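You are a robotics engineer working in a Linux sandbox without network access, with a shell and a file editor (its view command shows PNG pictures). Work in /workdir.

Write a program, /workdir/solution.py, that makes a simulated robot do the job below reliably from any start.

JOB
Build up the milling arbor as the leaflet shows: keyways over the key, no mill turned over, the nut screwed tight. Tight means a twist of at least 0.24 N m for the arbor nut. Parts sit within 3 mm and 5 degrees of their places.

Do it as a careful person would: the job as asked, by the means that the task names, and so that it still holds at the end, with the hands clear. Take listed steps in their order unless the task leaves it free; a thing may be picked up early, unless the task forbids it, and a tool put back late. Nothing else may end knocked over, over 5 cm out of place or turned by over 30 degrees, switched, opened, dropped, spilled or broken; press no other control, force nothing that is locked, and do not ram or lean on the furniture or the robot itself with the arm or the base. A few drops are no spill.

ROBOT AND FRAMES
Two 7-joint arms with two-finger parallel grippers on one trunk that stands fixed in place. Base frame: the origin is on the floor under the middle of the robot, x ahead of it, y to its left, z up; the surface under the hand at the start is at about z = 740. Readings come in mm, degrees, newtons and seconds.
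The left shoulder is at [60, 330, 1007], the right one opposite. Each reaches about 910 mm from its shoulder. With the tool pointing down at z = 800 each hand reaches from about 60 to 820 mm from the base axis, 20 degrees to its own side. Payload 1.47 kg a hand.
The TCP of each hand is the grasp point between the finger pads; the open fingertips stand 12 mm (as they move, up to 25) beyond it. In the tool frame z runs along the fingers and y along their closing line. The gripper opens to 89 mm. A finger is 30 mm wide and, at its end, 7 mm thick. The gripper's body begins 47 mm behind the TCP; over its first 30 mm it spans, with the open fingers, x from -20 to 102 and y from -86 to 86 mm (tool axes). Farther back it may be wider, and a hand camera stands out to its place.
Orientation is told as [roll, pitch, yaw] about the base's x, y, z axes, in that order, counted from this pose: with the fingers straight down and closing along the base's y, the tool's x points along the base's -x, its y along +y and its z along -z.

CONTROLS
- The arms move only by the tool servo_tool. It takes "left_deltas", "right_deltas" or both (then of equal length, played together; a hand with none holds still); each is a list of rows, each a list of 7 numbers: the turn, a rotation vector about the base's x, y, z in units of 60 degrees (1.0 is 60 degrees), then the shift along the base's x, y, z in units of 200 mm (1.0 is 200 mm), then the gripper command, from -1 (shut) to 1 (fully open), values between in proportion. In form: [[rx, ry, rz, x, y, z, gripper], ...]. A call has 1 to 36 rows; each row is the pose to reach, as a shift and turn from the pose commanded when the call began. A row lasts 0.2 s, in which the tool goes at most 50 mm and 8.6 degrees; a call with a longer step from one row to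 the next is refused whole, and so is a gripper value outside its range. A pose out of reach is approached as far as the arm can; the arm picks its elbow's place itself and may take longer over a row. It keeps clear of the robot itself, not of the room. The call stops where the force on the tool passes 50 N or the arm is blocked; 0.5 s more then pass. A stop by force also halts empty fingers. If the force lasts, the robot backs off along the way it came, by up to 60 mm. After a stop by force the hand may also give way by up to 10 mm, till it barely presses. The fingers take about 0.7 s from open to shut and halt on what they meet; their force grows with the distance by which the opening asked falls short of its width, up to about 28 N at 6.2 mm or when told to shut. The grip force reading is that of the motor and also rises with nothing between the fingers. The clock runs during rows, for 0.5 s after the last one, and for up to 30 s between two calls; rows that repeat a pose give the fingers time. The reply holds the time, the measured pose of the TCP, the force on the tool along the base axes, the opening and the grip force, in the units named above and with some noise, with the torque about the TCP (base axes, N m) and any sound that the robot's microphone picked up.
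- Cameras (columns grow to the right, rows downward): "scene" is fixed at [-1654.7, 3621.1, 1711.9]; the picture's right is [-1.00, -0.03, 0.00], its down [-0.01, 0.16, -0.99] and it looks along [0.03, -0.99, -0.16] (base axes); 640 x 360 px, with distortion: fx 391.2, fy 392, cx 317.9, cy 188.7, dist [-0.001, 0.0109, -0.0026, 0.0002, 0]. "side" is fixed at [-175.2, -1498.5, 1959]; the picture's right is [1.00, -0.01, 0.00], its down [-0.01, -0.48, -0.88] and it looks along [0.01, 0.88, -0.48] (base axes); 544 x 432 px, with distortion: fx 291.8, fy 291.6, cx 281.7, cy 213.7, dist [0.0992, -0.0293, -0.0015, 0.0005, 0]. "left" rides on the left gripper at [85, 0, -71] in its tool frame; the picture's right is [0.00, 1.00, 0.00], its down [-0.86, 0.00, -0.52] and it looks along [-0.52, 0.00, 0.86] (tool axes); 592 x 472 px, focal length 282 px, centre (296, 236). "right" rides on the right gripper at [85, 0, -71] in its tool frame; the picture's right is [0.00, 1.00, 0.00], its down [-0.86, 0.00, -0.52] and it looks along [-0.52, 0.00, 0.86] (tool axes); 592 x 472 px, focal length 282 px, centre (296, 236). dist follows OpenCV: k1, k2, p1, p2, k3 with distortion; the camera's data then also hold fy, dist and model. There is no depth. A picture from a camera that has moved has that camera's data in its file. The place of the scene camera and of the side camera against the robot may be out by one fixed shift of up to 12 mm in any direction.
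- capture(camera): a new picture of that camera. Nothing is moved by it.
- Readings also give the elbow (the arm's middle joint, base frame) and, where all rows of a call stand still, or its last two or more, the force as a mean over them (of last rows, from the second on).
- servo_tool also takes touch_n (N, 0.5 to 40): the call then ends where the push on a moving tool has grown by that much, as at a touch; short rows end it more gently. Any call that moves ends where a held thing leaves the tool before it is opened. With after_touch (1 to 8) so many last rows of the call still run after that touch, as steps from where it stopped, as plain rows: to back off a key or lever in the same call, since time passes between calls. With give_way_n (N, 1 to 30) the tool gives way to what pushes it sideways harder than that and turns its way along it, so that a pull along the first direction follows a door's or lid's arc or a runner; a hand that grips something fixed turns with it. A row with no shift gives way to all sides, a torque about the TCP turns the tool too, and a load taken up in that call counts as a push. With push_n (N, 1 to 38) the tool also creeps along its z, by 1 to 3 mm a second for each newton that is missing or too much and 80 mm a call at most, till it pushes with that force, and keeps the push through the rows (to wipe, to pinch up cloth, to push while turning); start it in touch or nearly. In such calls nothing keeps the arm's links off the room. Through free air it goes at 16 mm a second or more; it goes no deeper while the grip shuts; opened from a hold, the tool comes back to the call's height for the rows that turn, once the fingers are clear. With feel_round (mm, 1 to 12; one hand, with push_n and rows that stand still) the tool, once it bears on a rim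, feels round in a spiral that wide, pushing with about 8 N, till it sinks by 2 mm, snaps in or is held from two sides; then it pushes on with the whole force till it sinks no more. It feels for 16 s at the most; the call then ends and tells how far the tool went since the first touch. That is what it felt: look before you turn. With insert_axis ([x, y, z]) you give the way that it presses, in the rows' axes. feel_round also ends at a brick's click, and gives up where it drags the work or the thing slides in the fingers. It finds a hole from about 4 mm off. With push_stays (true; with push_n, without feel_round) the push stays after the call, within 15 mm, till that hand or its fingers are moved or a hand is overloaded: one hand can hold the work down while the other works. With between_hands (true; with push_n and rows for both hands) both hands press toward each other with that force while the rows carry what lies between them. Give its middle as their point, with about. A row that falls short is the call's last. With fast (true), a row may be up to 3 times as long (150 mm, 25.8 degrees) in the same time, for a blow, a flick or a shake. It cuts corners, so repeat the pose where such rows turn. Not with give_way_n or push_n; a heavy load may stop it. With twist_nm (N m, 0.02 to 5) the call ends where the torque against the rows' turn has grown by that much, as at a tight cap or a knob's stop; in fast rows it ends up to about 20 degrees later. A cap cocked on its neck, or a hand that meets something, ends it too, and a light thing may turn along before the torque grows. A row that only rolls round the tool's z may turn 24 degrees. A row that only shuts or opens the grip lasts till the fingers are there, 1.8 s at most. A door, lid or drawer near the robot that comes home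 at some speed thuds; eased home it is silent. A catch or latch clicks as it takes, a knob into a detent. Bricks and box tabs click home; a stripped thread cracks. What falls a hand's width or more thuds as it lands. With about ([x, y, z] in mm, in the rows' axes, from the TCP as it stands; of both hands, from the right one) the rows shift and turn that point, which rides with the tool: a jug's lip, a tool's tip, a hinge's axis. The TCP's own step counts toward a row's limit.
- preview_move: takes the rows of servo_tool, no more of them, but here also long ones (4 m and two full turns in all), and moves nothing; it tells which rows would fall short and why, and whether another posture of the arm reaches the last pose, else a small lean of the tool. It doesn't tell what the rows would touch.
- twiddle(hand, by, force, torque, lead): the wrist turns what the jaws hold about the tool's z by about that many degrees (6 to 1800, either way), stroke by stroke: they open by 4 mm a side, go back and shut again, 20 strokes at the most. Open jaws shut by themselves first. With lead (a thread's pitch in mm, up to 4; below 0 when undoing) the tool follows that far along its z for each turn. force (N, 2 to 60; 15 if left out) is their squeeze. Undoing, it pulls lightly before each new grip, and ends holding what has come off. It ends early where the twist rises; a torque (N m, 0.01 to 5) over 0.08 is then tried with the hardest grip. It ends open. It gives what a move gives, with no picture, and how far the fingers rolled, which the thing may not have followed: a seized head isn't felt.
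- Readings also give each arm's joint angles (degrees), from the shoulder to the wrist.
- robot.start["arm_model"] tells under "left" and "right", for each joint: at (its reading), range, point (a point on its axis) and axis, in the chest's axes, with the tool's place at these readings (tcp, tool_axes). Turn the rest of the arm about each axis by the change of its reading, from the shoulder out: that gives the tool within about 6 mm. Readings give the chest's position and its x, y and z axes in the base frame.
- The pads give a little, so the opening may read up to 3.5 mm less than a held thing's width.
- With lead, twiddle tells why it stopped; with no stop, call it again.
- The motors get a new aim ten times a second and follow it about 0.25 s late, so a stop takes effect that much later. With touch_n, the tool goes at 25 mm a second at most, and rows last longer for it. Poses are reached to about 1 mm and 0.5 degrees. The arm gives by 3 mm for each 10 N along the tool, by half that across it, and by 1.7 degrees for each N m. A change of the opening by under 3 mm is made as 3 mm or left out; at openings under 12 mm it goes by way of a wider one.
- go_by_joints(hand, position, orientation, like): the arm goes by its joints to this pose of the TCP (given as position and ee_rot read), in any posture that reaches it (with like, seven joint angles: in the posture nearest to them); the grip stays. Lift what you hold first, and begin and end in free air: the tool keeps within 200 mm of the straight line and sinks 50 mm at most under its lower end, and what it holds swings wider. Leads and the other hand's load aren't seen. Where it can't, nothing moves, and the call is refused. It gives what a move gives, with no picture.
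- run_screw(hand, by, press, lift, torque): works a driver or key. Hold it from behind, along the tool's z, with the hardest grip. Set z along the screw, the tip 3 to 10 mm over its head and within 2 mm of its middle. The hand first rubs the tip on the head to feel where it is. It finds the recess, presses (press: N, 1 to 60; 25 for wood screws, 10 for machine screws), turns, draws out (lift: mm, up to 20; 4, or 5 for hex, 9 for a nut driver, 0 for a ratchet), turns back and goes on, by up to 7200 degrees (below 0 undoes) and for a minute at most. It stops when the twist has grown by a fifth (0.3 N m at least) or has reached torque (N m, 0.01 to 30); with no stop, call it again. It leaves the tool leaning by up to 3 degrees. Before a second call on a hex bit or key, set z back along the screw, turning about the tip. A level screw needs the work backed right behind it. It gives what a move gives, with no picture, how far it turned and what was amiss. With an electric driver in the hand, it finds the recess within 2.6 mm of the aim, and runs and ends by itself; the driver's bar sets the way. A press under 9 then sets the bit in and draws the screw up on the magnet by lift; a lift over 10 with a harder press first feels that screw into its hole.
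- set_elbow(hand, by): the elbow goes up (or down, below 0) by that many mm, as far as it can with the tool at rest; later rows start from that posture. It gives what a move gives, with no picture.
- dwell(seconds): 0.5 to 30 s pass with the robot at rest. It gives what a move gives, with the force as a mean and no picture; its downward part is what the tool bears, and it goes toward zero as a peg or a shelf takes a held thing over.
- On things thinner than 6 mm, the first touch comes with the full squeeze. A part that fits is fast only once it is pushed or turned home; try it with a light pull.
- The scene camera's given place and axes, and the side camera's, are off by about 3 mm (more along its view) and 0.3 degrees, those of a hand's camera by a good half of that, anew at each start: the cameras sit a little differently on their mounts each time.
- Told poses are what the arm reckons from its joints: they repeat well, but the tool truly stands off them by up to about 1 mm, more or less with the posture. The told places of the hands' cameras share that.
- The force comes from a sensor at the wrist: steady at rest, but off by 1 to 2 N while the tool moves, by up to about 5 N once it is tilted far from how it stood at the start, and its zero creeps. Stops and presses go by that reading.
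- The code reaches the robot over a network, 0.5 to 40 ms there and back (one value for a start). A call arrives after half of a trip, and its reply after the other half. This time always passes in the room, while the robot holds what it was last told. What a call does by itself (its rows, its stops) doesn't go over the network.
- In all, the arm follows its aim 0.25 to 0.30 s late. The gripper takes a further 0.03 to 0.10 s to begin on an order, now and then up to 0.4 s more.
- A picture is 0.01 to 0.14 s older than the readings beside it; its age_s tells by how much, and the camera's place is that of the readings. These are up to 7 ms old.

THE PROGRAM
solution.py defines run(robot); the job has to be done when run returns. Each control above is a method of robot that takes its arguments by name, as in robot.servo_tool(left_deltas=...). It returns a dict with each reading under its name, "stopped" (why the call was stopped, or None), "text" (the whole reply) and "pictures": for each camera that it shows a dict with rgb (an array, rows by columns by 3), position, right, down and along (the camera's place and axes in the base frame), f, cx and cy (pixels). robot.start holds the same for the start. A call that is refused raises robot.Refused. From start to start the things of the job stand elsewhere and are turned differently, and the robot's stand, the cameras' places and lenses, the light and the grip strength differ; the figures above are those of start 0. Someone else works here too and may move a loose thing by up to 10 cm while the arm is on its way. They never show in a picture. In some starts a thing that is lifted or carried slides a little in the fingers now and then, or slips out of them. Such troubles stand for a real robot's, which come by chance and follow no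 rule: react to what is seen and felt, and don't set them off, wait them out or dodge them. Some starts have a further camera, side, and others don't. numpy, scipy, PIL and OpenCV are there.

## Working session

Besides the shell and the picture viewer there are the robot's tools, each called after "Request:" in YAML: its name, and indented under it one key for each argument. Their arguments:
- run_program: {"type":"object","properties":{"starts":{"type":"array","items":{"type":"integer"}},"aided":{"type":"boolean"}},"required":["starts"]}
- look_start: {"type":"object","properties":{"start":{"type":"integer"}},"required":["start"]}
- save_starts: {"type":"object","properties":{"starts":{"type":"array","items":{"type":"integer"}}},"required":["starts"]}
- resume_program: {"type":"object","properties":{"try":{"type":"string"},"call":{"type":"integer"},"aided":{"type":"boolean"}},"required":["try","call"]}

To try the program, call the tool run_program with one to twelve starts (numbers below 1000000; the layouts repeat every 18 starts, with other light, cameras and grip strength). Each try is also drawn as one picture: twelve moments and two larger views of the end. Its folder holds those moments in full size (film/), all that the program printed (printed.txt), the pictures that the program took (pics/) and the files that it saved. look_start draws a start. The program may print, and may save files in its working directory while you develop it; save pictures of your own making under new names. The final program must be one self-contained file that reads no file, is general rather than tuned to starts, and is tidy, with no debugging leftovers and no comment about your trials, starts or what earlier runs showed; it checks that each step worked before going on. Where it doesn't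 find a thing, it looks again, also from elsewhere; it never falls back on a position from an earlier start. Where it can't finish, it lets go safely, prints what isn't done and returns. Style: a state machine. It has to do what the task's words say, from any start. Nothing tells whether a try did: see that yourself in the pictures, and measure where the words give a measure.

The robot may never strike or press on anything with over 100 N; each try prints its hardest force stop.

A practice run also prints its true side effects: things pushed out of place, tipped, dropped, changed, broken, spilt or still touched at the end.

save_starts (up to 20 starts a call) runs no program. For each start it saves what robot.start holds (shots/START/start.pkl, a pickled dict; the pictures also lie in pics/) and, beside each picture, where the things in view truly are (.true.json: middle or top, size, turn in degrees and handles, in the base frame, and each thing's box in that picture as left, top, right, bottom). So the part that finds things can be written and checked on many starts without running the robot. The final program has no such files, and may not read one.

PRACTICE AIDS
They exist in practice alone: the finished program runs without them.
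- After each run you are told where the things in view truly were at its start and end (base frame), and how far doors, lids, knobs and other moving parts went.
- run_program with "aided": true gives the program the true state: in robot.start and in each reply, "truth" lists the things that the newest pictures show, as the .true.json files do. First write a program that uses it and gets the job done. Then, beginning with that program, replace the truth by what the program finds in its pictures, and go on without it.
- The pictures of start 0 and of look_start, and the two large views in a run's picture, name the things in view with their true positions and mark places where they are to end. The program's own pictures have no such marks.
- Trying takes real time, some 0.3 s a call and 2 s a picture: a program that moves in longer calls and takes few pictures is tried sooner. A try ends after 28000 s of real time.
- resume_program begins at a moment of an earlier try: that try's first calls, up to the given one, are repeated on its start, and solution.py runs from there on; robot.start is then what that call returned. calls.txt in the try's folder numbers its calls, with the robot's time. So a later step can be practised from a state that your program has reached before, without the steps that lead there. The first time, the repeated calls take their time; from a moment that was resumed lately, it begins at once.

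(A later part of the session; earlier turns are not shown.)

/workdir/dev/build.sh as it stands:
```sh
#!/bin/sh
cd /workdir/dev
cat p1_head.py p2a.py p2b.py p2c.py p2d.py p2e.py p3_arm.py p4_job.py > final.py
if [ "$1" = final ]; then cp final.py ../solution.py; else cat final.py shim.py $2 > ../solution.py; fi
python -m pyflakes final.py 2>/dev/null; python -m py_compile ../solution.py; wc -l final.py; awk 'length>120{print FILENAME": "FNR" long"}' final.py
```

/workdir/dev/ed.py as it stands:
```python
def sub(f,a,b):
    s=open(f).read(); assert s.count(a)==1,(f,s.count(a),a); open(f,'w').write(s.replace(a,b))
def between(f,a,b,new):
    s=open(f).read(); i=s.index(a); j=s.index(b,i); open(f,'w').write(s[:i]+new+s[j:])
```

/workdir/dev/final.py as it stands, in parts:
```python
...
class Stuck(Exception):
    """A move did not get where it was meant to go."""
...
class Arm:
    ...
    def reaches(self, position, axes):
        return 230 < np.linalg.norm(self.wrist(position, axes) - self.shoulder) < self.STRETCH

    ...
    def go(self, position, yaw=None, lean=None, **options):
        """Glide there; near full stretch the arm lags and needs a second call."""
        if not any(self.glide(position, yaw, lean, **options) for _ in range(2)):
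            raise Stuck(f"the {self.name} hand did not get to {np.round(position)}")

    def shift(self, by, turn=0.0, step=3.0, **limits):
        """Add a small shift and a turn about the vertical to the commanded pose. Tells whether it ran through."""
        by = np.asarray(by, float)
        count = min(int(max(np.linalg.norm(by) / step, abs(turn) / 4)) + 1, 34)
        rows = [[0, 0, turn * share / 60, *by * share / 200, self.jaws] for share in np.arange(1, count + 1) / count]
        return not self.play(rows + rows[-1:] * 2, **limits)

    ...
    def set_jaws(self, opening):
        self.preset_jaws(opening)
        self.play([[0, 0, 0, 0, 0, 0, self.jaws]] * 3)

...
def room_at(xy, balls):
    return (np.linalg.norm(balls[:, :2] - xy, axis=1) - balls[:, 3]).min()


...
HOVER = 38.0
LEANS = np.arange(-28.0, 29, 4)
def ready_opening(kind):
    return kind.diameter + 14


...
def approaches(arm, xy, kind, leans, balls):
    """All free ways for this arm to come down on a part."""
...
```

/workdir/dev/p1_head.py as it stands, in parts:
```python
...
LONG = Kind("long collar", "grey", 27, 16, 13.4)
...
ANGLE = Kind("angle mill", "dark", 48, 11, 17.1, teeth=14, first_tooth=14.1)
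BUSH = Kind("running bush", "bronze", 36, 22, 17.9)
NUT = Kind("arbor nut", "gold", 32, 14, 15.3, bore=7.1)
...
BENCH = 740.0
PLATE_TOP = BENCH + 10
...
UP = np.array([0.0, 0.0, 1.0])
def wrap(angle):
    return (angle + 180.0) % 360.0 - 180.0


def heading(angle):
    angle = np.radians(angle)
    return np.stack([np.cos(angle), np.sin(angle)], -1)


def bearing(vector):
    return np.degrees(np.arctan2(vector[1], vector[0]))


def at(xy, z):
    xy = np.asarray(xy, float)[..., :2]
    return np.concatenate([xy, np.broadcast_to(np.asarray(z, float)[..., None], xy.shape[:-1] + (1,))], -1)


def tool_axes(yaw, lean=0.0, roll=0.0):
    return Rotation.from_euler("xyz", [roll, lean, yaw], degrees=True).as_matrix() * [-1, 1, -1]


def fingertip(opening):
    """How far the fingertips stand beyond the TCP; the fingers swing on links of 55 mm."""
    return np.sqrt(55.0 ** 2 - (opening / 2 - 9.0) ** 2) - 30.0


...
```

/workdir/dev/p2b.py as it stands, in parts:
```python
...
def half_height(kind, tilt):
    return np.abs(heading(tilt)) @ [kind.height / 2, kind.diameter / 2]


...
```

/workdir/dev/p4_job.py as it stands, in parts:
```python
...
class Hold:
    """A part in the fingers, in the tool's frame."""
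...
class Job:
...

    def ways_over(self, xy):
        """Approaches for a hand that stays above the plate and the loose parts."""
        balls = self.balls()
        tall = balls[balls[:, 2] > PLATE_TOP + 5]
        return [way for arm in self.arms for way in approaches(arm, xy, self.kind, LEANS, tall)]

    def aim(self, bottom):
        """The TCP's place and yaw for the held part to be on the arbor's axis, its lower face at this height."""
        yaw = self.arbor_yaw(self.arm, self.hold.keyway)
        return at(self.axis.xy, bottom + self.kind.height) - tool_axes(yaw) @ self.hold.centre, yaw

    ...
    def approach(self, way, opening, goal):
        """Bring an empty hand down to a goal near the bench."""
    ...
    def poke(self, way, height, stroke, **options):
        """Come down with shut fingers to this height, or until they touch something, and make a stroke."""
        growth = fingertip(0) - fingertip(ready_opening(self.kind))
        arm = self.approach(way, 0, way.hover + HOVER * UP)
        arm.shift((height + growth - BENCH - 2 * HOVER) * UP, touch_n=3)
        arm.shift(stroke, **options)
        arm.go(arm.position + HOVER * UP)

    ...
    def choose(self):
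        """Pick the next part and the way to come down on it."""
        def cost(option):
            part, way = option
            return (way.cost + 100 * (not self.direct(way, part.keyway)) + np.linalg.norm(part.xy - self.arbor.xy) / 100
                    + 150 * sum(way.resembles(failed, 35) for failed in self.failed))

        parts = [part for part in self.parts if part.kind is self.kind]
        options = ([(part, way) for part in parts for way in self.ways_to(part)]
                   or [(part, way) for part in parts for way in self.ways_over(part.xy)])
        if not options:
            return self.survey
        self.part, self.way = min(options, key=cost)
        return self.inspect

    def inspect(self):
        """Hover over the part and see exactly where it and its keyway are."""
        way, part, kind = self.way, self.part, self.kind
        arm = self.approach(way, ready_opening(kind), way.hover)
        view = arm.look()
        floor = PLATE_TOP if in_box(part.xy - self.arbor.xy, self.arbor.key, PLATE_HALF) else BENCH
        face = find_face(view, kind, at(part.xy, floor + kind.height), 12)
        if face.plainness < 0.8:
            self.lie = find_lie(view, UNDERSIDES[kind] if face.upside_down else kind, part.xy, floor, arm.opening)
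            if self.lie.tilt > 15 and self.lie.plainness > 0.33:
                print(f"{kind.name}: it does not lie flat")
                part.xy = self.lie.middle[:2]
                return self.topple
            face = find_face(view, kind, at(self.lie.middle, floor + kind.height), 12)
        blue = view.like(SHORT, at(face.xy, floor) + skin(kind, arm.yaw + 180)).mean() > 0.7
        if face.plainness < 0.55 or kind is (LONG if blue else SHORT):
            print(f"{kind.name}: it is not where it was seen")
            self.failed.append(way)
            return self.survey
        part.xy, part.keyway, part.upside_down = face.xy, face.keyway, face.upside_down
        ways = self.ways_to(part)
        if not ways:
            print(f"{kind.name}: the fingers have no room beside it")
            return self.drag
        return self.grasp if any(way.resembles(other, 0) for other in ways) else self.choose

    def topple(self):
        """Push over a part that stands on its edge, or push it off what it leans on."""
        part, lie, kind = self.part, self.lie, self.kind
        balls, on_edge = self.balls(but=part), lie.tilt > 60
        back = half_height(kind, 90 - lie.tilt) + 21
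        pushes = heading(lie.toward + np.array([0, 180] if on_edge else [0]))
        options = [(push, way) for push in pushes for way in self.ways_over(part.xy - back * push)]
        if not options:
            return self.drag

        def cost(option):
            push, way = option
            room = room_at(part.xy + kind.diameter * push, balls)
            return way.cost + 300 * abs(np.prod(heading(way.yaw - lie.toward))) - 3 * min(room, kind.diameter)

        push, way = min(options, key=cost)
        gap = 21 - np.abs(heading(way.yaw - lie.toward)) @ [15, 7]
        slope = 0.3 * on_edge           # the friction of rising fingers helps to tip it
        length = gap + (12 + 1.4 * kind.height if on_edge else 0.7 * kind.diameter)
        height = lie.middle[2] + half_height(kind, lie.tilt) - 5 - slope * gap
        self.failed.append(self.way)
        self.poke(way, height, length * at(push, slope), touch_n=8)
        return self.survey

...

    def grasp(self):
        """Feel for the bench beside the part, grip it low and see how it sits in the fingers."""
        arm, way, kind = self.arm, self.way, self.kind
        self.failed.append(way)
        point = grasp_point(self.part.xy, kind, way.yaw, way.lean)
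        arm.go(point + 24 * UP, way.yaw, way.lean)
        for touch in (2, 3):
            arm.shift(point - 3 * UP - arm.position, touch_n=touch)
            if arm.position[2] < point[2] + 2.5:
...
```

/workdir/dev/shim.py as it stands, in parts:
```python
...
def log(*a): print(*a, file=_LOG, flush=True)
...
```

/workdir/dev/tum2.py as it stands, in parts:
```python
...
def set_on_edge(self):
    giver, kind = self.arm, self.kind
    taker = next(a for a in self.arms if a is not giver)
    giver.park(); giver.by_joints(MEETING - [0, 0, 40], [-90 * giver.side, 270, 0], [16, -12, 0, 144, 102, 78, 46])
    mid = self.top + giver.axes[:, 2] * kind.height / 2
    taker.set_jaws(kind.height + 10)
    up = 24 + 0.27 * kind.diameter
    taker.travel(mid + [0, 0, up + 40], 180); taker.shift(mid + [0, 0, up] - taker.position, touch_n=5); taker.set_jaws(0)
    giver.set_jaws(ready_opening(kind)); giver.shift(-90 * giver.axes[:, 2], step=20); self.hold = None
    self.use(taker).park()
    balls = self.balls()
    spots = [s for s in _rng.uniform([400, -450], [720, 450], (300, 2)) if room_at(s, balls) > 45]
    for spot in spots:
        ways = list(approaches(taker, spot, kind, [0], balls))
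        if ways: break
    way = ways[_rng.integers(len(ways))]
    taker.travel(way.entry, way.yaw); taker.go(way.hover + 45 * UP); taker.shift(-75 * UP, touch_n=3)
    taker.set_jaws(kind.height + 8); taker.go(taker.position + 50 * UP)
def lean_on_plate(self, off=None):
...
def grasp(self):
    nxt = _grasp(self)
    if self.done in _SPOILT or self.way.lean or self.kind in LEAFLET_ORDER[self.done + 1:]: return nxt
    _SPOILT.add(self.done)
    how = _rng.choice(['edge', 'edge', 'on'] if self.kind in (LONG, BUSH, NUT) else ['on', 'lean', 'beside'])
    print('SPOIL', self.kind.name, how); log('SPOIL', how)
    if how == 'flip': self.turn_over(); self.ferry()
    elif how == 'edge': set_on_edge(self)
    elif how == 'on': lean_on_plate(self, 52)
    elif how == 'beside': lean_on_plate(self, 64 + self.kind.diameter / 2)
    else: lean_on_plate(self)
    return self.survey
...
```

Request:
run_program:
  starts: [70,71,72,73]
  aided: true

```text
start 70: the program ran to its end; ended at 1590 s after 997 calls; force stops 0; side effects: ga short on the floor; picture: runs/030_start70/film.png
truly, at the start (base frame, mm): long collar middle [669.0, 93.0, 748.0], turned -130.0 degrees; side mill middle [459.0, 74.0, 745.0], turned 93.0 degrees; short collar middle [752.0, 245.0, 744.0], turned -46.0 degrees; slab mill middle [569.0, 23.0, 750.0], turned 88.0 degrees; short collar middle [615.0, 419.0, 744.0], turned -96.0 degrees; side mill middle [653.0, -132.0, 745.0], turned 7.0 degrees; long collar middle [675.0, 176.0, 748.0], turned -85.0 degrees; angle mill middle [749.0, 131.0, 745.0], turned -60.0 degrees; short collar middle [457.0, 251.0, 744.0], turned 47.0 degrees; running bush middle [684.0, -240.0, 751.0], turned 31.0 degrees; long collar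 middle [638.0, 305.0, 748.0], turned -149.0 degrees; arbor nut middle [460.0, 376.0, 747.0], turned 23.0 degrees
truly, at the end (base frame, mm): long collar middle [669.0, 93.0, 748.0], turned -130.0 degrees; side mill middle [590.0, 150.0, 807.0], turned -91.0 degrees; slab mill middle [590.0, 150.0, 831.0], turned -92.0 degrees; side mill middle [590.0, 150.0, 855.0], turned -88.0 degrees; angle mill middle [590.0, 150.0, 881.0], turned -89.0 degrees; arbor nut middle [460.0, 376.0, 747.0], turned 23.0 degrees; cover nut middle [570.0, -530.0, 747.0], turned 90.0 degrees; wear plate middle [560.0, -660.0, 759.0], turned -90.0 degrees; cover nut middle [640.0, -530.0, 747.0], turned 90.0 degrees; plate rest middle [560.0, -660.0, 748.0], turned -90.0 degrees
SPOIL slab mill beside
slab mill: the left hand lost its load
short collar: the left hand lost its load
short collar: it is not on the arbor
SPOIL side mill lean
side mill: it does not lie flat
angle mill: the fingers did not get it
angle mill: the left hand lost its load
SPOIL angle mill lean
angle mill: it does not lie flat
Not done: short collar, running bush, long collar, arbor nut

start 71: the program ran to its end; ended at 2023 s after 1177 calls; force stops 0; side effects: ga long on the floor; picture: runs/030_start71/film.png
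truly, at the start (base frame, mm): long collar middle [537.0, 103.0, 748.0], turned 119.0 degrees; side mill middle [644.0, 37.0, 745.0], turned -159.0 degrees; short collar middle [790.0, -47.0, 744.0], turned 155.0 degrees; slab mill middle [520.0, -126.0, 750.0], turned 125.0 degrees; short collar middle [704.0, -38.0, 744.0], turned -31.0 degrees; side mill middle [761.0, -262.0, 745.0], turned -134.0 degrees; long collar middle [596.0, 301.0, 748.0], turned -117.0 degrees; angle mill middle [499.0, -357.0, 745.0], turned 92.0 degrees; short collar middle [516.0, -14.0, 744.0], turned 18.0 degrees; running bush middle [593.0, -227.0, 751.0], turned -3.0 degrees; long collar middle [666.0, 111.0, 748.0], turned -150.0 degrees; arbor nut middle [485.0, 121.0, 747.0], turned 89.0 degrees
truly, at the end (base frame, mm): side mill middle [640.0, -100.0, 807.0], turned -90.0 degrees; short collar middle [640.0, -100.0, 891.0], turned -88.0 degrees; slab mill middle [640.0, -100.0, 831.0], turned -88.0 degrees; side mill middle [640.0, -100.0, 855.0], turned -90.0 degrees; angle mill middle [640.0, -100.0, 881.0], turned -90.0 degrees; running bush middle [640.0, -100.0, 907.0], turned -89.0 degrees; long collar middle [640.0, -100.0, 868.0], turned -90.0 degrees; arbor nut middle [485.0, 121.0, 747.0], turned 89.0 degrees
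SPOIL slab mill on
slab mill: it does not lie flat
SPOIL side mill on
side mill: the right hand lost its load
SPOIL angle mill lean
angle mill: it does not lie flat
SPOIL short collar lean
short collar: it does not lie flat
SPOIL running bush on
running bush: the fingers have no room beside it
running bush: no hand gets at it
running bush: the fingers have no room beside it
running bush: no hand gets at it
running bush: the fingers have no room beside it
running bush: no hand gets at it
running bush: it does not lie flat
running bush: it does not lie flat
SPOIL long collar edge
Not done: long collar, arbor nut

start 72: the program ran to its end; ended at 2170 s after 1234 calls; force stops 0; side effects: none; picture: runs/030_start72/film.png
truly, at the start (base frame, mm): long collar middle [701.0, 177.0, 748.0], turned 25.0 degrees; side mill middle [718.0, -254.0, 745.0], turned -160.0 degrees; short collar middle [436.0, 153.0, 744.0], turned 65.0 degrees; slab mill middle [446.0, -62.0, 750.0], turned 153.0 degrees; short collar middle [498.0, 34.0, 744.0], turned -45.0 degrees; side mill middle [731.0, -168.0, 745.0], turned 152.0 degrees; long collar middle [507.0, 94.0, 748.0], turned -115.0 degrees; angle mill middle [652.0, -143.0, 745.0], turned -175.0 degrees; short collar middle [723.0, 7.0, 744.0], turned -46.0 degrees; running bush middle [645.0, -421.0, 751.0], turned -14.0 degrees; long collar middle [771.0, 322.0, 748.0], turned -4.0 degrees; arbor nut middle [602.0, 192.0, 747.0], turned -124.0 degrees
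truly, at the end (base frame, mm): side mill middle [590.0, 0.0, 855.0], turned -91.0 degrees; slab mill middle [590.0, 0.0, 831.0], turned -88.0 degrees; side mill middle [590.0, 0.0, 807.0], turned -90.0 degrees; angle mill middle [590.0, 0.0, 881.0], turned -88.0 degrees; running bush middle [590.0, 0.0, 907.0], turned -88.0 degrees; arbor nut middle [602.0, 192.0, 747.0], turned -124.0 degrees
side mill: it is not where it was seen
SPOIL slab mill on
slab mill: it does not lie flat
slab mill: it does not lie flat
SPOIL side mill lean
side mill: it does not lie flat
side mill: the fingers have no room beside it
SPOIL angle mill lean
angle mill: it does not lie flat
SPOIL short collar lean
short collar: the fingers have no room beside it
SPOIL running bush edge
running bush: it does not lie flat
running bush: it does not lie flat
running bush: it does not lie flat
running bush: it does not lie flat
running bush: it does not lie flat
running bush: it does not lie flat
running bush: it does not lie flat
SPOIL long collar edge
Not done: long collar, arbor nut

start 73: the program ran to its end; ended at 2107 s after 1200 calls; force stops 0; side effects: none; picture: runs/030_start73/film.png
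truly, at the start (base frame, mm): long collar middle [416.0, 366.0, 748.0], turned -177.0 degrees; side mill middle [661.0, 299.0, 745.0], turned 5.0 degrees; short collar middle [673.0, 151.0, 744.0], turned 144.0 degrees; slab mill middle [554.0, -4.0, 750.0], turned 71.0 degrees; short collar middle [745.0, 490.0, 744.0], turned -146.0 degrees; side mill middle [723.0, 64.0, 745.0], turned -137.0 degrees; long collar middle [734.0, 369.0, 748.0], turned 96.0 degrees; angle mill middle [462.0, 209.0, 745.0], turned 37.0 degrees; short collar middle [555.0, 270.0, 744.0], turned 25.0 degrees; running bush middle [647.0, 48.0, 751.0], turned 76.0 degrees; long collar middle [642.0, 446.0, 748.0], turned 102.0 degrees; arbor nut middle [470.0, 485.0, 747.0], turned -131.0 degrees
truly, at the end (base frame, mm): side mill middle [590.0, 150.0, 807.0], turned -91.0 degrees; slab mill middle [590.0, 150.0, 831.0], turned -92.0 degrees; side mill middle [590.0, 150.0, 855.0], turned -89.0 degrees; long collar middle [597.0, 199.0, 762.0], turned 21.0 degrees; angle mill middle [590.0, 150.0, 881.0], turned -90.0 degrees; running bush middle [590.0, 150.0, 907.0], turned -88.0 degrees; arbor nut middle [470.0, 485.0, 747.0], turned -131.0 degrees; cover nut middle [570.0, -530.0, 747.0], turned 90.0 degrees; wear plate middle [560.0, -660.0, 759.0], turned -90.0 degrees; cover nut middle [640.0, -530.0, 747.0], turned 90.0 degrees; plate rest middle [560.0, -660.0, 748.0], turned -90.0 degrees
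SPOIL slab mill lean
slab mill: it does not lie flat
slab mill: it does not lie flat
SPOIL side mill lean
side mill: it does not lie flat
side mill: it does not lie flat
side mill: it does not lie flat
side mill: it does not lie flat
side mill: it does not lie flat
side mill: it does not lie flat
side mill: the fingers have no room beside it
SPOIL angle mill lean
angle mill: it does not lie flat
angle mill: the fingers have no room beside it
SPOIL short collar beside
SPOIL running bush edge
running bush: it does not lie flat
SPOIL long collar on
Not done: long collar, arbor nut
```

```bash
cd /workdir/dev; cat > tl.sh <<'EOF'
#!/bin/sh
# tl.sh run from_pattern n
awk "/$2/{c++} c>=${4:-1}" ../runs/$1/log.txt | awk '/^STATE (topple|drag)/{print; k=12; next} /^STATE/{k=0} k>0&&/touch_n|push_n/{print} /^= (find_lie|way)|MISHAP|SPOIL/{print}' | sed "s/find_lie inspect //; s/TRUE//; s/ q \[.*\] \[/ [/; s/ q \[.*//" | cut -c1-170 | head -$3
EOF
chmod +x tl.sh; ./tl.sh 030_start72 "SPOIL edge" 42; echo; ./tl.sh 030_start72 "SPOIL edge" 14 2;  echo; ./tl.sh 030_start73 "SPOIL on" 14
```

```text
SPOIL edge
= way [581. 439.] None right left -180.0 0 0.0
= running bush [582.39 433.85 758.05] tilt 90 toward 310 pl 0.69  ([583.0, 434.0, 758.0], 'kw', -50.0, 'tilt', 90)
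STATE topple 9 running bush 
622 1163.9 servo l {'touch_n': 3} [561.7, 458.8, 792.9] [-0.1, -0.2, 130.1] F [-1.0, 0.4, 0.7] w 0.0
623 1168.2 servo l {'touch_n': 8} [592.2, 421.6, 808.1] [-0.1, -0.2, 130.1] F [-0.7, 0.5, 0.8] w 0.0
= way [590. 427.] None right left -140.0 0 0.0
= running bush [592.72 421.16 758.89] tilt 85 toward 315 pl 0.61  ([592.0, 422.0, 758.0], 'kw', -50.0, 'tilt', 90)
STATE topple 9 running bush 
646 1207.0 servo l {'touch_n': 3} [569.7, 445.1, 794.3] [-0.1, -0.3, -140.1] F [-0.5, 0.4, 0.8] w 0.0
647 1211.9 servo l {'touch_n': 8} [608.9, 405.8, 810.4] [-0.1, -0.3, -140.1] F [-0.6, 0.1, 0.7] w 0.0
= way [593.  425.5] None right left -100.0 0 0.0
= running bush [593.95 418.65 758.  ] tilt 90 toward 129 pl 0.87  ([594.0, 420.0, 758.0], 'kw', -50.0, 'tilt', 90)
STATE topple 9 running bush 
670 1254.5 servo l {'touch_n': 3} [574.0, 443.6, 793.4] [-0.3, -0.2, -50.0] F [-0.7, 0.0, 0.9] w 0.0
671 1258.8 servo l {'touch_n': 8} [604.7, 405.4, 808.4] [-0.3, -0.2, -50.0] F [-0.7, 0.2, 1.0] w 0.0
= way [605.  410.5] None right left -60.0 0 0.0
= running bush [606.59 404.67 758.1 ] tilt 89 toward 309 pl 0.86  ([606.0, 405.0, 758.0], 'kw', -50.0, 'tilt', 90)
STATE topple 9 running bush 
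694 1305.1 servo l {'touch_n': 3} [586.7, 429.7, 793.3] [0.1, 0.0, 130.1] F [-0.6, 0.0, 0.9] w 0.0
695 1309.5 servo l {'touch_n': 8} [616.8, 392.0, 808.1] [0.1, 0.0, 130.1] F [-0.8, 0.2, 1.2] w 0.0
= way [612.5 401.5] None right left 70.0 0 0.0
= running bush [613.48 396.01 758.04] tilt 90 toward 130 pl 0.71  ([613.0, 396.0, 758.0], 'kw', -50.0, 'tilt', 90)
STATE topple 9 running bush 
718 1350.6 servo l {'touch_n': 3} [634.0, 371.8, 790.6] [0.0, 0.0, -139.9] F [-0.7, 0.2, 1.0] w 0.0
719 1355.6 servo l {'touch_n': 8} [596.6, 414.8, 807.6] [0.0, 0.0, -139.9] F [-0.6, 0.0, 1.2] w 0.0
= way [603.5 412. ] None right left 110.0 0 0.0
= running bush [604.51 407.23 758.2 ] tilt 89 toward 130 pl 0.86  ([605.0, 407.0, 758.0], 'kw', -50.0, 'tilt', 90)
STATE topple 9 running bush 
742 1395.9 servo l {'touch_n': 3} [624.8, 382.2, 791.6] [-0.1, 0.0, -140.3] F [-0.6, -0.3, 1.4] w 0.0
743 1400.8 servo l {'touch_n': 8} [588.8, 425.2, 809.2] [0.0, 0.0, -140.3] F [-0.7, -0.4, 1.0] w 0.0
= way [599. 418.] None right left -20.0 0 3.8
= running bush [600.55 412.81 758.08] tilt 90 toward 309 pl 0.88  ([600.0, 413.0, 758.0], 'kw', -50.0, 'tilt', 90)
STATE topple 9 running bush 
766 1442.8 servo l {'touch_n': 3} [579.8, 438.4, 793.9] [0.1, -0.2, -49.7] F [-0.7, -0.2, 1.7] w 0.0
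767 1447.2 servo l {'touch_n': 8} [610.2, 400.5, 807.6] [0.1, -0.2, -49.7] F [-1.0, -0.2, 1.1] w 0.0
= way [632.  383.5] None right left 30.0 0 4.4
= way [773.  323.5] None left left -80.0 -4.0 8.0
= way [771.25 321.75] -94.1190567331048 left left -180.0 0 0.0
SPOIL edge
= way [771.05 322.48] -95.31281126720802 right left -180.0 0 0.0
= way [771.05 322.48] -95.31281126720802 right left -180.0 0 0.0

SPOIL edge
= way [771.05 322.48] -95.31281126720802 right left -180.0 0 0.0
= way [771.05 322.48] -95.31281126720802 right left -180.0 0 0.0
= way [771.05 322.48] -95.31281126720802 right left -180.0 0 0.0
= way [771.05 322.48] -95.31281126720802 right left -180.0 0 0.0
= way [771.05 322.48] -95.31281126720802 right left -180.0 0 0.0
= way [771.05 322.48] -95.31281126720802 right left -180.0 0 0.0
= way [771.05 322.48] -95.31281126720802 right left -180.0 0 0.0
= way [771.05 322.48] -95.31281126720802 right left -180.0 0 0.0
= way [771.05 322.48] -95.31281126720802 right left -180.0 0 0.0
= way [771.05 322.48] -95.31281126720802 right left -180.0 0 0.0
= way [771.05 322.48] -95.31281126720802 right left -180.0 0 0.0
= way [771.05 322.48] -95.31281126720802 right left -180.0 0 0.0

SPOIL on
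= way [735.28 368.07] 7.508636538176631 left left -100.0 -28.0 97.3
= way [735.28 368.07] 7.508636538176631 left left -100.0 -28.0 97.3
= way [735.28 368.07] 7.508636538176631 left left -100.0 -28.0 97.3
= way [735.28 368.07] 7.508636538176631 left left -100.0 -28.0 97.3
= way [735.28 368.07] 7.508636538176631 left left -100.0 -28.0 97.3
= way [735.28 368.07] 7.508636538176631 left left -100.0 -28.0 97.3
= way [735.28 368.07] 7.508636538176631 left left -100.0 -28.0 97.3
= way [735.28 368.07] 7.508636538176631 left left -100.0 -28.0 97.3
= way [735.28 368.07] 7.508636538176631 left left -100.0 -28.0 97.3
= way [735.28 368.07] 7.508636538176631 left left -100.0 -28.0 97.3
= way [735.28 368.07] 7.508636538176631 left left -100.0 -28.0 97.3
= way [735.28 368.07] 7.508636538176631 left left -100.0 -28.0 97.3
= way [735.28 368.07] 7.508636538176631 left left -100.0 -28.0 97.3
```

```bash
cd /workdir/dev; grep -n "MISHAP.*short collar" -B12 -A3 ../runs/030_start70/log.txt | cut -c1-250; ./tl.sh 030_start73 "SPOIL lean" 40 2
```

```text
246-STATE grasp 4 short collar 
247-165 297.7 servo l  [614.3, 418.9, 787.7] [-0.1, 0.1, -179.9] F [0.0, 0.7, 0.0] w 40.8 q [-8, 30, 0, 106, 0, 42, -9] 
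248-166 300.3 servo l {'touch_n': 2} [614.7, 417.9, 763.9] [-0.1, 0.1, -180.0] F [-0.1, 0.9, 0.2] w 40.8 q [-8, 33, 0, 106, 0, 40, -9] ['stopped in row 10 (left hand): TOUCH']
249-167 301.4 servo l  [614.7, 418.0, 766.0] [-0.1, 0.1, -179.9] F [0.2, 0.6, -0.4] w 40.8 q [-8, 33, 0, 106, 0, 40, -9] 
250-168 302.9 servo l  [614.7, 418.0, 766.0] [-0.1, 0.1, -179.9] F [0.4, 0.7, -0.3] w 26.8 q [-8, 33, 0, 106, 0, 40, -9] 
251-169 capture left 38
252-= find_face grasp short collar [614.02 418.09] sc 0.991 kw 172.3 pl 0.91  off [-0.71 -0.45] TRUE ([615.0, 418.0, 745.0], 'kw', 174.0, 'tilt', 0)
253-170 304.7 servo l  [614.9, 417.9, 803.5] [-0.1, 0.1, -179.9] F [-0.2, 0.9, -0.7] w 26.8 q [-8, 29, 0, 106, 0, 44, -9] 
254-STATE carry 4 short collar ('bottom 777.5', array([-0.71, -0.  , 17.  ]), '353.5')
255-171 306.4 servo l  [589.1, 290.0, 803.2] [0.0, 0.0, -173.9] F [-0.2, 1.0, -0.4] w 26.8 q [3, 24, 1, 113, 0, 41, 10] 
256-172 308.6 servo l  [590.0, 289.8, 985.7] [0.0, -0.1, -173.4] F [0.1, 1.1, -0.5] w 26.8 q [3, 11, 1, 100, 0, 68, 11] 
257-173 310.1 servo l  [590.3, 152.1, 980.3] [0.0, -0.1, -173.4] F [-0.4, 0.7, -0.2] w 0.0 q [12, 17, 6, 93, -2, 70, 26] ['heard: thud', 'stopped in row 5 (left hand): the held thing left the tool; the commanded pose is now the measured one']
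258:MISHAP carry short collar the left hand lost its load [590.3 152.1 980.3] bottom 954.3
259-STATE recover 4 short collar ('bottom 954.3', array([-0.71, -0.  , 17.  ]), '353.5')
260-174 311.6 servo l  [590.4, 152.4, 980.4] [0.0, -0.1, -173.4] F [0.0, 0.7, -0.2] w 41.2 q [12, 17, 6, 93, -2, 70, 26] ['heard: thud, thud']
261-175 312.7 servo l  [590.4, 152.2, 986.9] [0.0, -0.1, -173.4] F [-0.2, 1.0, -0.3] w 41.2 q [12, 16, 6, 92, -2, 71, 26] 
SPOIL lean
= way [596. 214.] None right left -100.0 -20.0 52.6
= side mill [594.67 212.66 757.55] tilt 31 toward 75 pl 0.67  ([595.0, 213.0, 757.0], 'kw', -132.0, 'tilt', 29)
STATE topple 5 side mill 
STATE drag 5 side mill 
286 545.3 servo l {'touch_n': 3} [595.3, 211.9, 789.5] [-0.1, -20.0, -89.9] F [-0.4, -0.2, 1.3] w 0.0 ['stopped in row 19 (left hand): TOUCH']
287 550.4 servo l {'push_n': 4} [605.4, 260.6, 767.6] [0.0, -20.1, -90.0] F [-2.9, -2.4, 6.8] w 0.0
= way [596. 214.] None right left -100.0 -16.0 58.7
= side mill [595.53 214.13 758.24] tilt 33 toward 96 pl 0.64  ([596.0, 214.0, 757.0], 'kw', -127.0, 'tilt', 28)
STATE topple 5 side mill 
STATE drag 5 side mill 
310 595.8 servo l {'touch_n': 3} [596.1, 214.4, 788.3] [0.1, -20.1, -99.9] F [-0.7, -0.3, 1.2] w 0.0 ['stopped in row 20 (left hand): TOUCH']
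311 600.9 servo l {'push_n': 4} [605.4, 262.2, 767.6] [0.4, -20.2, -100.2] F [-1.6, -3.8, 5.7] w 0.0
= way [596.  212.5] None right left -100.0 -24.0 61.3
= side mill [595.64 214.48 757.91] tilt 32 toward 75 pl 0.67  ([596.0, 214.0, 757.0], 'kw', -127.0, 'tilt', 28)
STATE topple 5 side mill 
STATE drag 5 side mill 
334 643.9 servo l {'touch_n': 3} [596.0, 214.3, 788.6] [-0.2, -19.8, -100.0] F [-0.3, 0.2, 0.5] w 0.0 ['stopped in row 20 (left hand): TOUCH']
335 649.0 servo l {'push_n': 4} [604.8, 262.2, 767.5] [0.0, -20.0, -100.3] F [-2.4, -4.0, 6.9] w 0.0
= way [597.5 215.5] None right left -100.0 -12.0 64.5
= side mill [594.75 213.68 757.02] tilt 29 toward 61 pl 0.61  ([596.0, 214.0, 757.0], 'kw', -126.0, 'tilt', 28)
STATE topple 5 side mill 
STATE drag 5 side mill 
358 693.6 servo l {'touch_n': 3} [595.6, 214.8, 788.6] [0.0, -20.0, -89.6] F [-0.8, 0.1, 0.7] w 0.0 ['stopped in row 20 (left hand): TOUCH']
359 698.8 servo l {'push_n': 4} [605.4, 262.4, 767.6] [0.1, -20.3, -90.0] F [-3.1, -3.3, 6.6] w 0.0
= way [597.5 215.5] None right left -100.0 -28.0 65.7
= side mill [596.67 212.04 756.02] tilt 26 toward 100 pl 0.71  ([596.0, 214.0, 757.0], 'kw', -125.0, 'tilt', 28)
STATE topple 5 side mill 
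STATE drag 5 side mill 
382 742.9 servo l {'touch_n': 3} [596.8, 212.3, 789.3] [-0.2, -20.0, -100.4] F [-0.4, 0.2, 1.0] w 0.0 ['stopped in row 19 (left hand): TOUCH']
383 748.1 servo l {'push_n': 4} [584.8, 261.2, 767.6] [0.0, -20.0, -100.5] F [-0.2, -2.0, 3.9] w 0.0
= way [597.5 215.5] None right left -100.0 -20.0 50.8
= side mill [596.57 218.06 756.79] tilt 28 toward 97 pl 0.69  ([596.0, 218.0, 756.0], 'kw', -127.0, 'tilt', 25)
STATE topple 5 side mill 
STATE drag 5 side mill 
406 793.5 servo l {'touch_n': 3} [595.6, 217.1, 788.4] [-0.1, -15.9, -99.8] F [-0.1, 1.0, 1.4] w 0.0 ['stopped in row 20 (left hand): TOUCH']
407 798.7 servo l {'push_n': 4} [605.1, 270.8, 771.0] [0.0, -16.1, -100.1] F [-1.4, -0.5, 4.7] w 0.0
= way [603.5 235. ] None right left -90.0 0 33.9
STATE drag 5 side mill 
430 841.7 servo l {'touch_n': 3} [602.4, 228.6, 783.6] [-0.1, 0.1, -99.9] F [0.3, 0.9, 0.7] w 0.0 ['stopped in row 20 (left hand): TOUCH']
```

```bash
cd /workdir/dev; python - <<'EOF'
from ed import *
f='p4_job.py'
between(f,'    def ways_over(self','    def aim(self','''    def ways_over(self, xy, slack=0.0):
        """Approaches for a hand that stays above the plate and the loose parts, farther from the arbor if need be."""
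        balls = self.balls()
        for extra in np.arange(0, slack + 1, 5):
            spot = xy + extra * heading(bearing(xy - self.arbor.xy))
            ways = [way for arm in self.arms
                    for way in approaches(arm, spot, self.kind, LEANS, balls[balls[:, 2] > PLATE_TOP + 5])]
            if ways:
                break
        return ways

''')
sub(f,"for way in self.ways_over(part.xy)])","for way in self.ways_over(part.xy, 25)])")
sub(f,'''                return self.topple
''','''                return self.lay_flat if self.lie.tilt > 60 else self.push_off
''')
between(f,'    def topple(self):','    def grasp(self):','''    def lay_flat(self):
        """Grip a part that stands on its edge, to set it down with the hand leaning the other way."""
        part, lie, kind = self.part, self.lie, self.kind
        self.failed.append(self.way)
        leans, balls = LEANS[np.abs(LEANS) >= 16], self.balls(but=part)
        ways = [way for arm in self.arms for way in approaches(arm, part.xy, kind, leans, balls)
                if abs(wrap(2 * (way.yaw - lie.toward))) <= 12]
        if not ways:
            return self.drag
        way, depth = min(ways, key=lambda way: way.cost), fingertip(kind.diameter) - 6
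        goal = lie.middle - depth * tool_axes(way.yaw, way.lean)[:, 2]
        arm = self.approach(way, ready_opening(kind), goal + HOVER * UP)
        arm.shift(-HOVER * UP, touch_n=3)
        arm.set_jaws(0)
        if not self.gripping:
            raise Stuck("the fingers did not get it")
        self.parts = [other for other in self.parts if other is not part]
        self.hold = Hold(np.array([0, 0, depth + half_height(kind, 45) - kind.height]), 0.0)
        self.way = replace(way, lean=way.lean - 44 * np.sign(way.lean))
        arm.go(arm.position + 25 * UP, way.yaw, way.lean, step=15)
        return self.ferry

    def push_off(self):
        """Push a part off what it leans on."""
        lie, kind, push = self.lie, self.kind, heading(self.lie.toward)
        self.failed.append(self.way)
        ways = self.ways_over(self.part.xy - (half_height(kind, 90 - lie.tilt) + 17) * push)
        if not ways:
            return self.drag
        height = lie.middle[2] + half_height(kind, lie.tilt) - 5
        self.poke(min(ways, key=lambda way: way.cost), height, (12 + 0.7 * kind.diameter) * push, touch_n=8)
        return self.survey

    def drag(self):
        """Press on a part that lies on the plate or close to something, and draw it into the open."""
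        xy, balls = self.part.xy, self.balls(but=self.part)
        self.failed.append(self.way)
        way = min(self.ways_over(xy, self.kind.diameter / 2), key=lambda way: way.cost, default=None)
        if way is None:
            raise Stuck("no hand gets at it")
        strokes = [stroke for stroke in 60 * heading(np.arange(0, 360, 20))
                   if way.arm.reaches(way.hover + at(stroke, 0), tool_axes(way.yaw, way.lean))]
        stroke = max(strokes, key=lambda stroke: room_at(xy + stroke / 3, balls) + room_at(xy + stroke, balls))
        self.poke(way, BENCH + self.kind.height - 3, stroke, push_n=4)
        return self.survey

''')
sub(f,"arm.shift(stroke, **options)","arm.shift(at(stroke, 0), **options)")
sub('tum2.py',"['edge', 'edge', 'on'] if self.kind in (LONG, BUSH, NUT) else ['on', 'lean', 'beside']","['edge', 'edge', 'on'] if self.kind in (LONG, BUSH, NUT) else ['lean', 'on'] if self.kind is ANGLE else ['edge', 'edge', 'lean']")
sub('tum2.py',"taker.set_jaws(kind.height + 8); taker.go","taker.shift(0.7 * UP); taker.set_jaws(kind.height + 8); taker.go")
sub('tl.sh',"(topple|drag)","(lay_flat|push_off|drag)")
EOF
./build.sh dev tum2.py
```

```text
1503 final.py
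```

Request:
run_program:
  starts: [74,75,76,77]
  aided: true

```text
start 74: the program ran to its end; ended at 2446 s after 1171 calls; force stops 0; side effects: none; picture: runs/031_start74/film.png
truly, at the start (base frame, mm): long collar middle [707.0, 312.0, 748.0], turned 37.0 degrees; side mill middle [714.0, -60.0, 745.0], turned 100.0 degrees; short collar middle [482.0, 69.0, 744.0], turned -128.0 degrees; slab mill middle [449.0, -3.0, 750.0], turned 52.0 degrees; short collar middle [386.0, 48.0, 744.0], turned 143.0 degrees; side mill middle [694.0, -401.0, 745.0], turned -85.0 degrees; long collar middle [714.0, 126.0, 748.0], turned 0.0 degrees; angle mill middle [516.0, -120.0, 745.0], turned -150.0 degrees; short collar middle [780.0, 256.0, 744.0], turned -17.0 degrees; running bush middle [545.0, -411.0, 751.0], turned -23.0 degrees; long collar middle [489.0, 352.0, 748.0], turned 96.0 degrees; arbor nut middle [622.0, 186.0, 747.0], turned -147.0 degrees
truly, at the end (base frame, mm): side mill middle [590.0, 0.0, 855.0], turned -91.0 degrees; slab mill middle [590.0, 0.0, 831.0], turned -90.0 degrees; side mill middle [590.0, 0.0, 807.0], turned -89.0 degrees; long collar middle [590.0, 0.0, 926.0], turned -90.0 degrees; angle mill middle [590.0, 0.0, 881.0], turned -89.0 degrees; running bush middle [590.0, 0.0, 907.0], turned 85.0 degrees; arbor nut middle [590.0, 0.0, 941.0], turned -97.0 degrees
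SPOIL slab mill edge
slab mill: it is not where it was seen
slab mill: it does not lie flat
SPOIL side mill edge
side mill: it does not lie flat
SPOIL angle mill on
angle mill: it does not lie flat
angle mill: it does not lie flat
SPOIL short collar edge
SPOIL running bush edge
running bush: it does not lie flat
SPOIL long collar on
long collar: it does not lie flat
long collar: it does not lie flat
long collar: it does not lie flat
long collar: the fingers have no room beside it
long collar: it does not lie flat
long collar: it does not lie flat
long collar: the fingers have no room beside it
long collar: it does not lie flat
long collar: the fingers have no room beside it
SPOIL arbor nut edge
arbor nut: it does not lie flat
arbor nut: it does not lie flat
The arbor is built up and its nut is tight.

start 75: the program ran to its end; ended at 1911 s after 934 calls; force stops 0; side effects: none; picture: runs/031_start75/film.png
truly, at the start (base frame, mm): long collar middle [455.0, -117.0, 748.0], turned 117.0 degrees; side mill middle [768.0, -408.0, 745.0], turned 84.0 degrees; short collar middle [738.0, 166.0, 744.0], turned -20.0 degrees; slab mill middle [591.0, -330.0, 750.0], turned 48.0 degrees; short collar middle [544.0, 223.0, 744.0], turned -20.0 degrees; side mill middle [431.0, -366.0, 745.0], turned 50.0 degrees; long collar middle [544.0, 292.0, 748.0], turned 110.0 degrees; angle mill middle [487.0, -238.0, 745.0], turned 92.0 degrees; short collar middle [708.0, -60.0, 744.0], turned 151.0 degrees; running bush middle [611.0, -227.0, 751.0], turned 160.0 degrees; long collar middle [452.0, 91.0, 748.0], turned -94.0 degrees; arbor nut middle [671.0, 303.0, 747.0], turned -65.0 degrees
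truly, at the end (base frame, mm): side mill middle [590.0, -50.0, 855.0], turned -90.0 degrees; slab mill middle [590.0, -50.0, 831.0], turned -90.0 degrees; side mill middle [590.0, -50.0, 807.0], turned -89.0 degrees; long collar middle [590.0, -50.0, 926.0], turned 91.0 degrees; angle mill middle [590.0, -50.0, 881.0], turned -91.0 degrees; short collar middle [590.0, -50.0, 891.0], turned -90.0 degrees; running bush middle [590.0, -50.0, 907.0], turned 74.0 degrees; arbor nut middle [590.0, -50.0, 941.0], turned 16.0 degrees
long collar: the left hand lost its load
short collar: it has shifted in the fingers
SPOIL slab mill edge
slab mill: it does not lie flat
slab mill: the right hand lost its load
short collar: the left hand lost its load
SPOIL side mill lean
side mill: it does not lie flat
SPOIL angle mill on
angle mill: it does not lie flat
angle mill: the fingers have no room beside it
SPOIL short collar lean
short collar: it does not lie flat
short collar: the left hand lost its load
SPOIL running bush edge
running bush: it does not lie flat
SPOIL long collar on
long collar: the left hand lost its load
long collar: it does not lie flat
SPOIL arbor nut edge
arbor nut: it does not lie flat
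The arbor is built up and its nut is tight.

start 76: the program ran to its end; ended at 2022 s after 1086 calls; force stops 0; side effects: ga nut on the floor; picture: runs/031_start76/film.png
truly, at the start (base frame, mm): long collar middle [739.0, -255.0, 748.0], turned 141.0 degrees; side mill middle [506.0, -374.0, 745.0], turned -138.0 degrees; short collar middle [634.0, -98.0, 744.0], turned 133.0 degrees; slab mill middle [675.0, -277.0, 750.0], turned 165.0 degrees; short collar middle [745.0, -159.0, 744.0], turned -116.0 degrees; side mill middle [577.0, -544.0, 745.0], turned -42.0 degrees; long collar middle [620.0, 165.0, 748.0], turned 99.0 degrees; angle mill middle [758.0, -470.0, 745.0], turned 168.0 degrees; short collar middle [511.0, 113.0, 744.0], turned 174.0 degrees; running bush middle [689.0, -347.0, 751.0], turned 55.0 degrees; long collar middle [455.0, 77.0, 748.0], turned -24.0 degrees; arbor nut middle [662.0, 44.0, 747.0], turned 27.0 degrees
truly, at the end (base frame, mm): side mill middle [590.0, -250.0, 807.0], turned -89.0 degrees; slab mill middle [590.0, -250.0, 831.0], turned -89.0 degrees; side mill middle [590.0, -250.0, 855.0], turned -90.0 degrees; long collar middle [590.0, -250.0, 926.0], turned 92.0 degrees; angle mill middle [590.0, -250.0, 881.0], turned -90.0 degrees; running bush middle [590.0, -250.0, 907.0], turned 92.0 degrees
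long collar: the right hand lost its load
short collar: the right hand lost its load
SPOIL slab mill lean
slab mill: it does not lie flat
SPOIL side mill edge
side mill: it does not lie flat
side mill: the right hand lost its load
SPOIL angle mill on
angle mill: the right hand lost its load
angle mill: it does not lie flat
SPOIL short collar edge
SPOIL running bush edge
running bush: it does not lie flat
SPOIL long collar edge
long collar: it does not lie flat
SPOIL arbor nut edge
arbor nut: it is not where it was seen
arbor nut: the fingers have no room beside it
arbor nut: no hand gets at it
arbor nut: it does not lie flat
arbor nut: no hand gets at it
arbor nut: it does not lie flat
arbor nut: it does not lie flat
arbor nut: no hand gets at it
arbor nut: it is not where it was seen
arbor nut: it is not where it was seen
arbor nut: the fingers have no room beside it
arbor nut: no hand gets at it
arbor nut: the fingers have no room beside it
arbor nut: no hand gets at it
arbor nut: it does not lie flat
arbor nut: no hand gets at it
arbor nut: the fingers have no room beside it
arbor nut: no hand gets at it
arbor nut: it does not lie flat
arbor nut: no hand gets at it
arbor nut: it is not where it was seen
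Not done: arbor nut

start 77: the program ran to its end; ended at 2042 s after 1008 calls; force stops 0; side effects: none; picture: runs/031_start77/film.png
truly, at the start (base frame, mm): long collar middle [494.0, 417.0, 748.0], turned 16.0 degrees; side mill middle [519.0, 14.0, 745.0], turned 9.0 degrees; short collar middle [520.0, 135.0, 744.0], turned 82.0 degrees; slab mill middle [494.0, -213.0, 750.0], turned 81.0 degrees; short collar middle [757.0, 94.0, 744.0], turned -113.0 degrees; side mill middle [734.0, -82.0, 745.0], turned -151.0 degrees; long collar middle [703.0, 237.0, 748.0], turned -35.0 degrees; angle mill middle [489.0, -102.0, 745.0], turned -136.0 degrees; short collar middle [731.0, 163.0, 744.0], turned -49.0 degrees; running bush middle [656.0, -202.0, 751.0], turned 102.0 degrees; long collar middle [509.0, 206.0, 748.0], turned -29.0 degrees; arbor nut middle [707.0, 308.0, 747.0], turned -2.0 degrees
truly, at the end (base frame, mm): long collar middle [640.0, 0.0, 926.0], turned 92.0 degrees; side mill middle [640.0, 0.0, 807.0], turned -88.0 degrees; slab mill middle [640.0, 0.0, 831.0], turned -90.0 degrees; side mill middle [640.0, 0.0, 855.0], turned -89.0 degrees; angle mill middle [640.0, 0.0, 881.0], turned -90.0 degrees; running bush middle [640.0, 0.0, 907.0], turned -89.0 degrees; arbor nut middle [640.0, 0.0, 941.0], turned 116.0 degrees
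SPOIL slab mill edge
SPOIL side mill lean
side mill: it does not lie flat
side mill: it does not lie flat
side mill: it does not lie flat
side mill: the fingers have no room beside it
side mill: the right hand lost its load
side mill: the right hand lost its load
long collar: the left hand lost its load
SPOIL angle mill lean
angle mill: the left hand lost its load
SPOIL short collar edge
short collar: it does not lie flat
short collar: it has shifted in the fingers
SPOIL running bush edge
running bush: the right hand lost its load
SPOIL long collar edge
long collar: it does not lie flat
SPOIL arbor nut on
arbor nut: the fingers have no room beside it
arbor nut: it does not lie flat
arbor nut: it does not lie flat
arbor nut: it does not lie flat
arbor nut: the fingers have no room beside it
The arbor is built up and its nut is tight.
```

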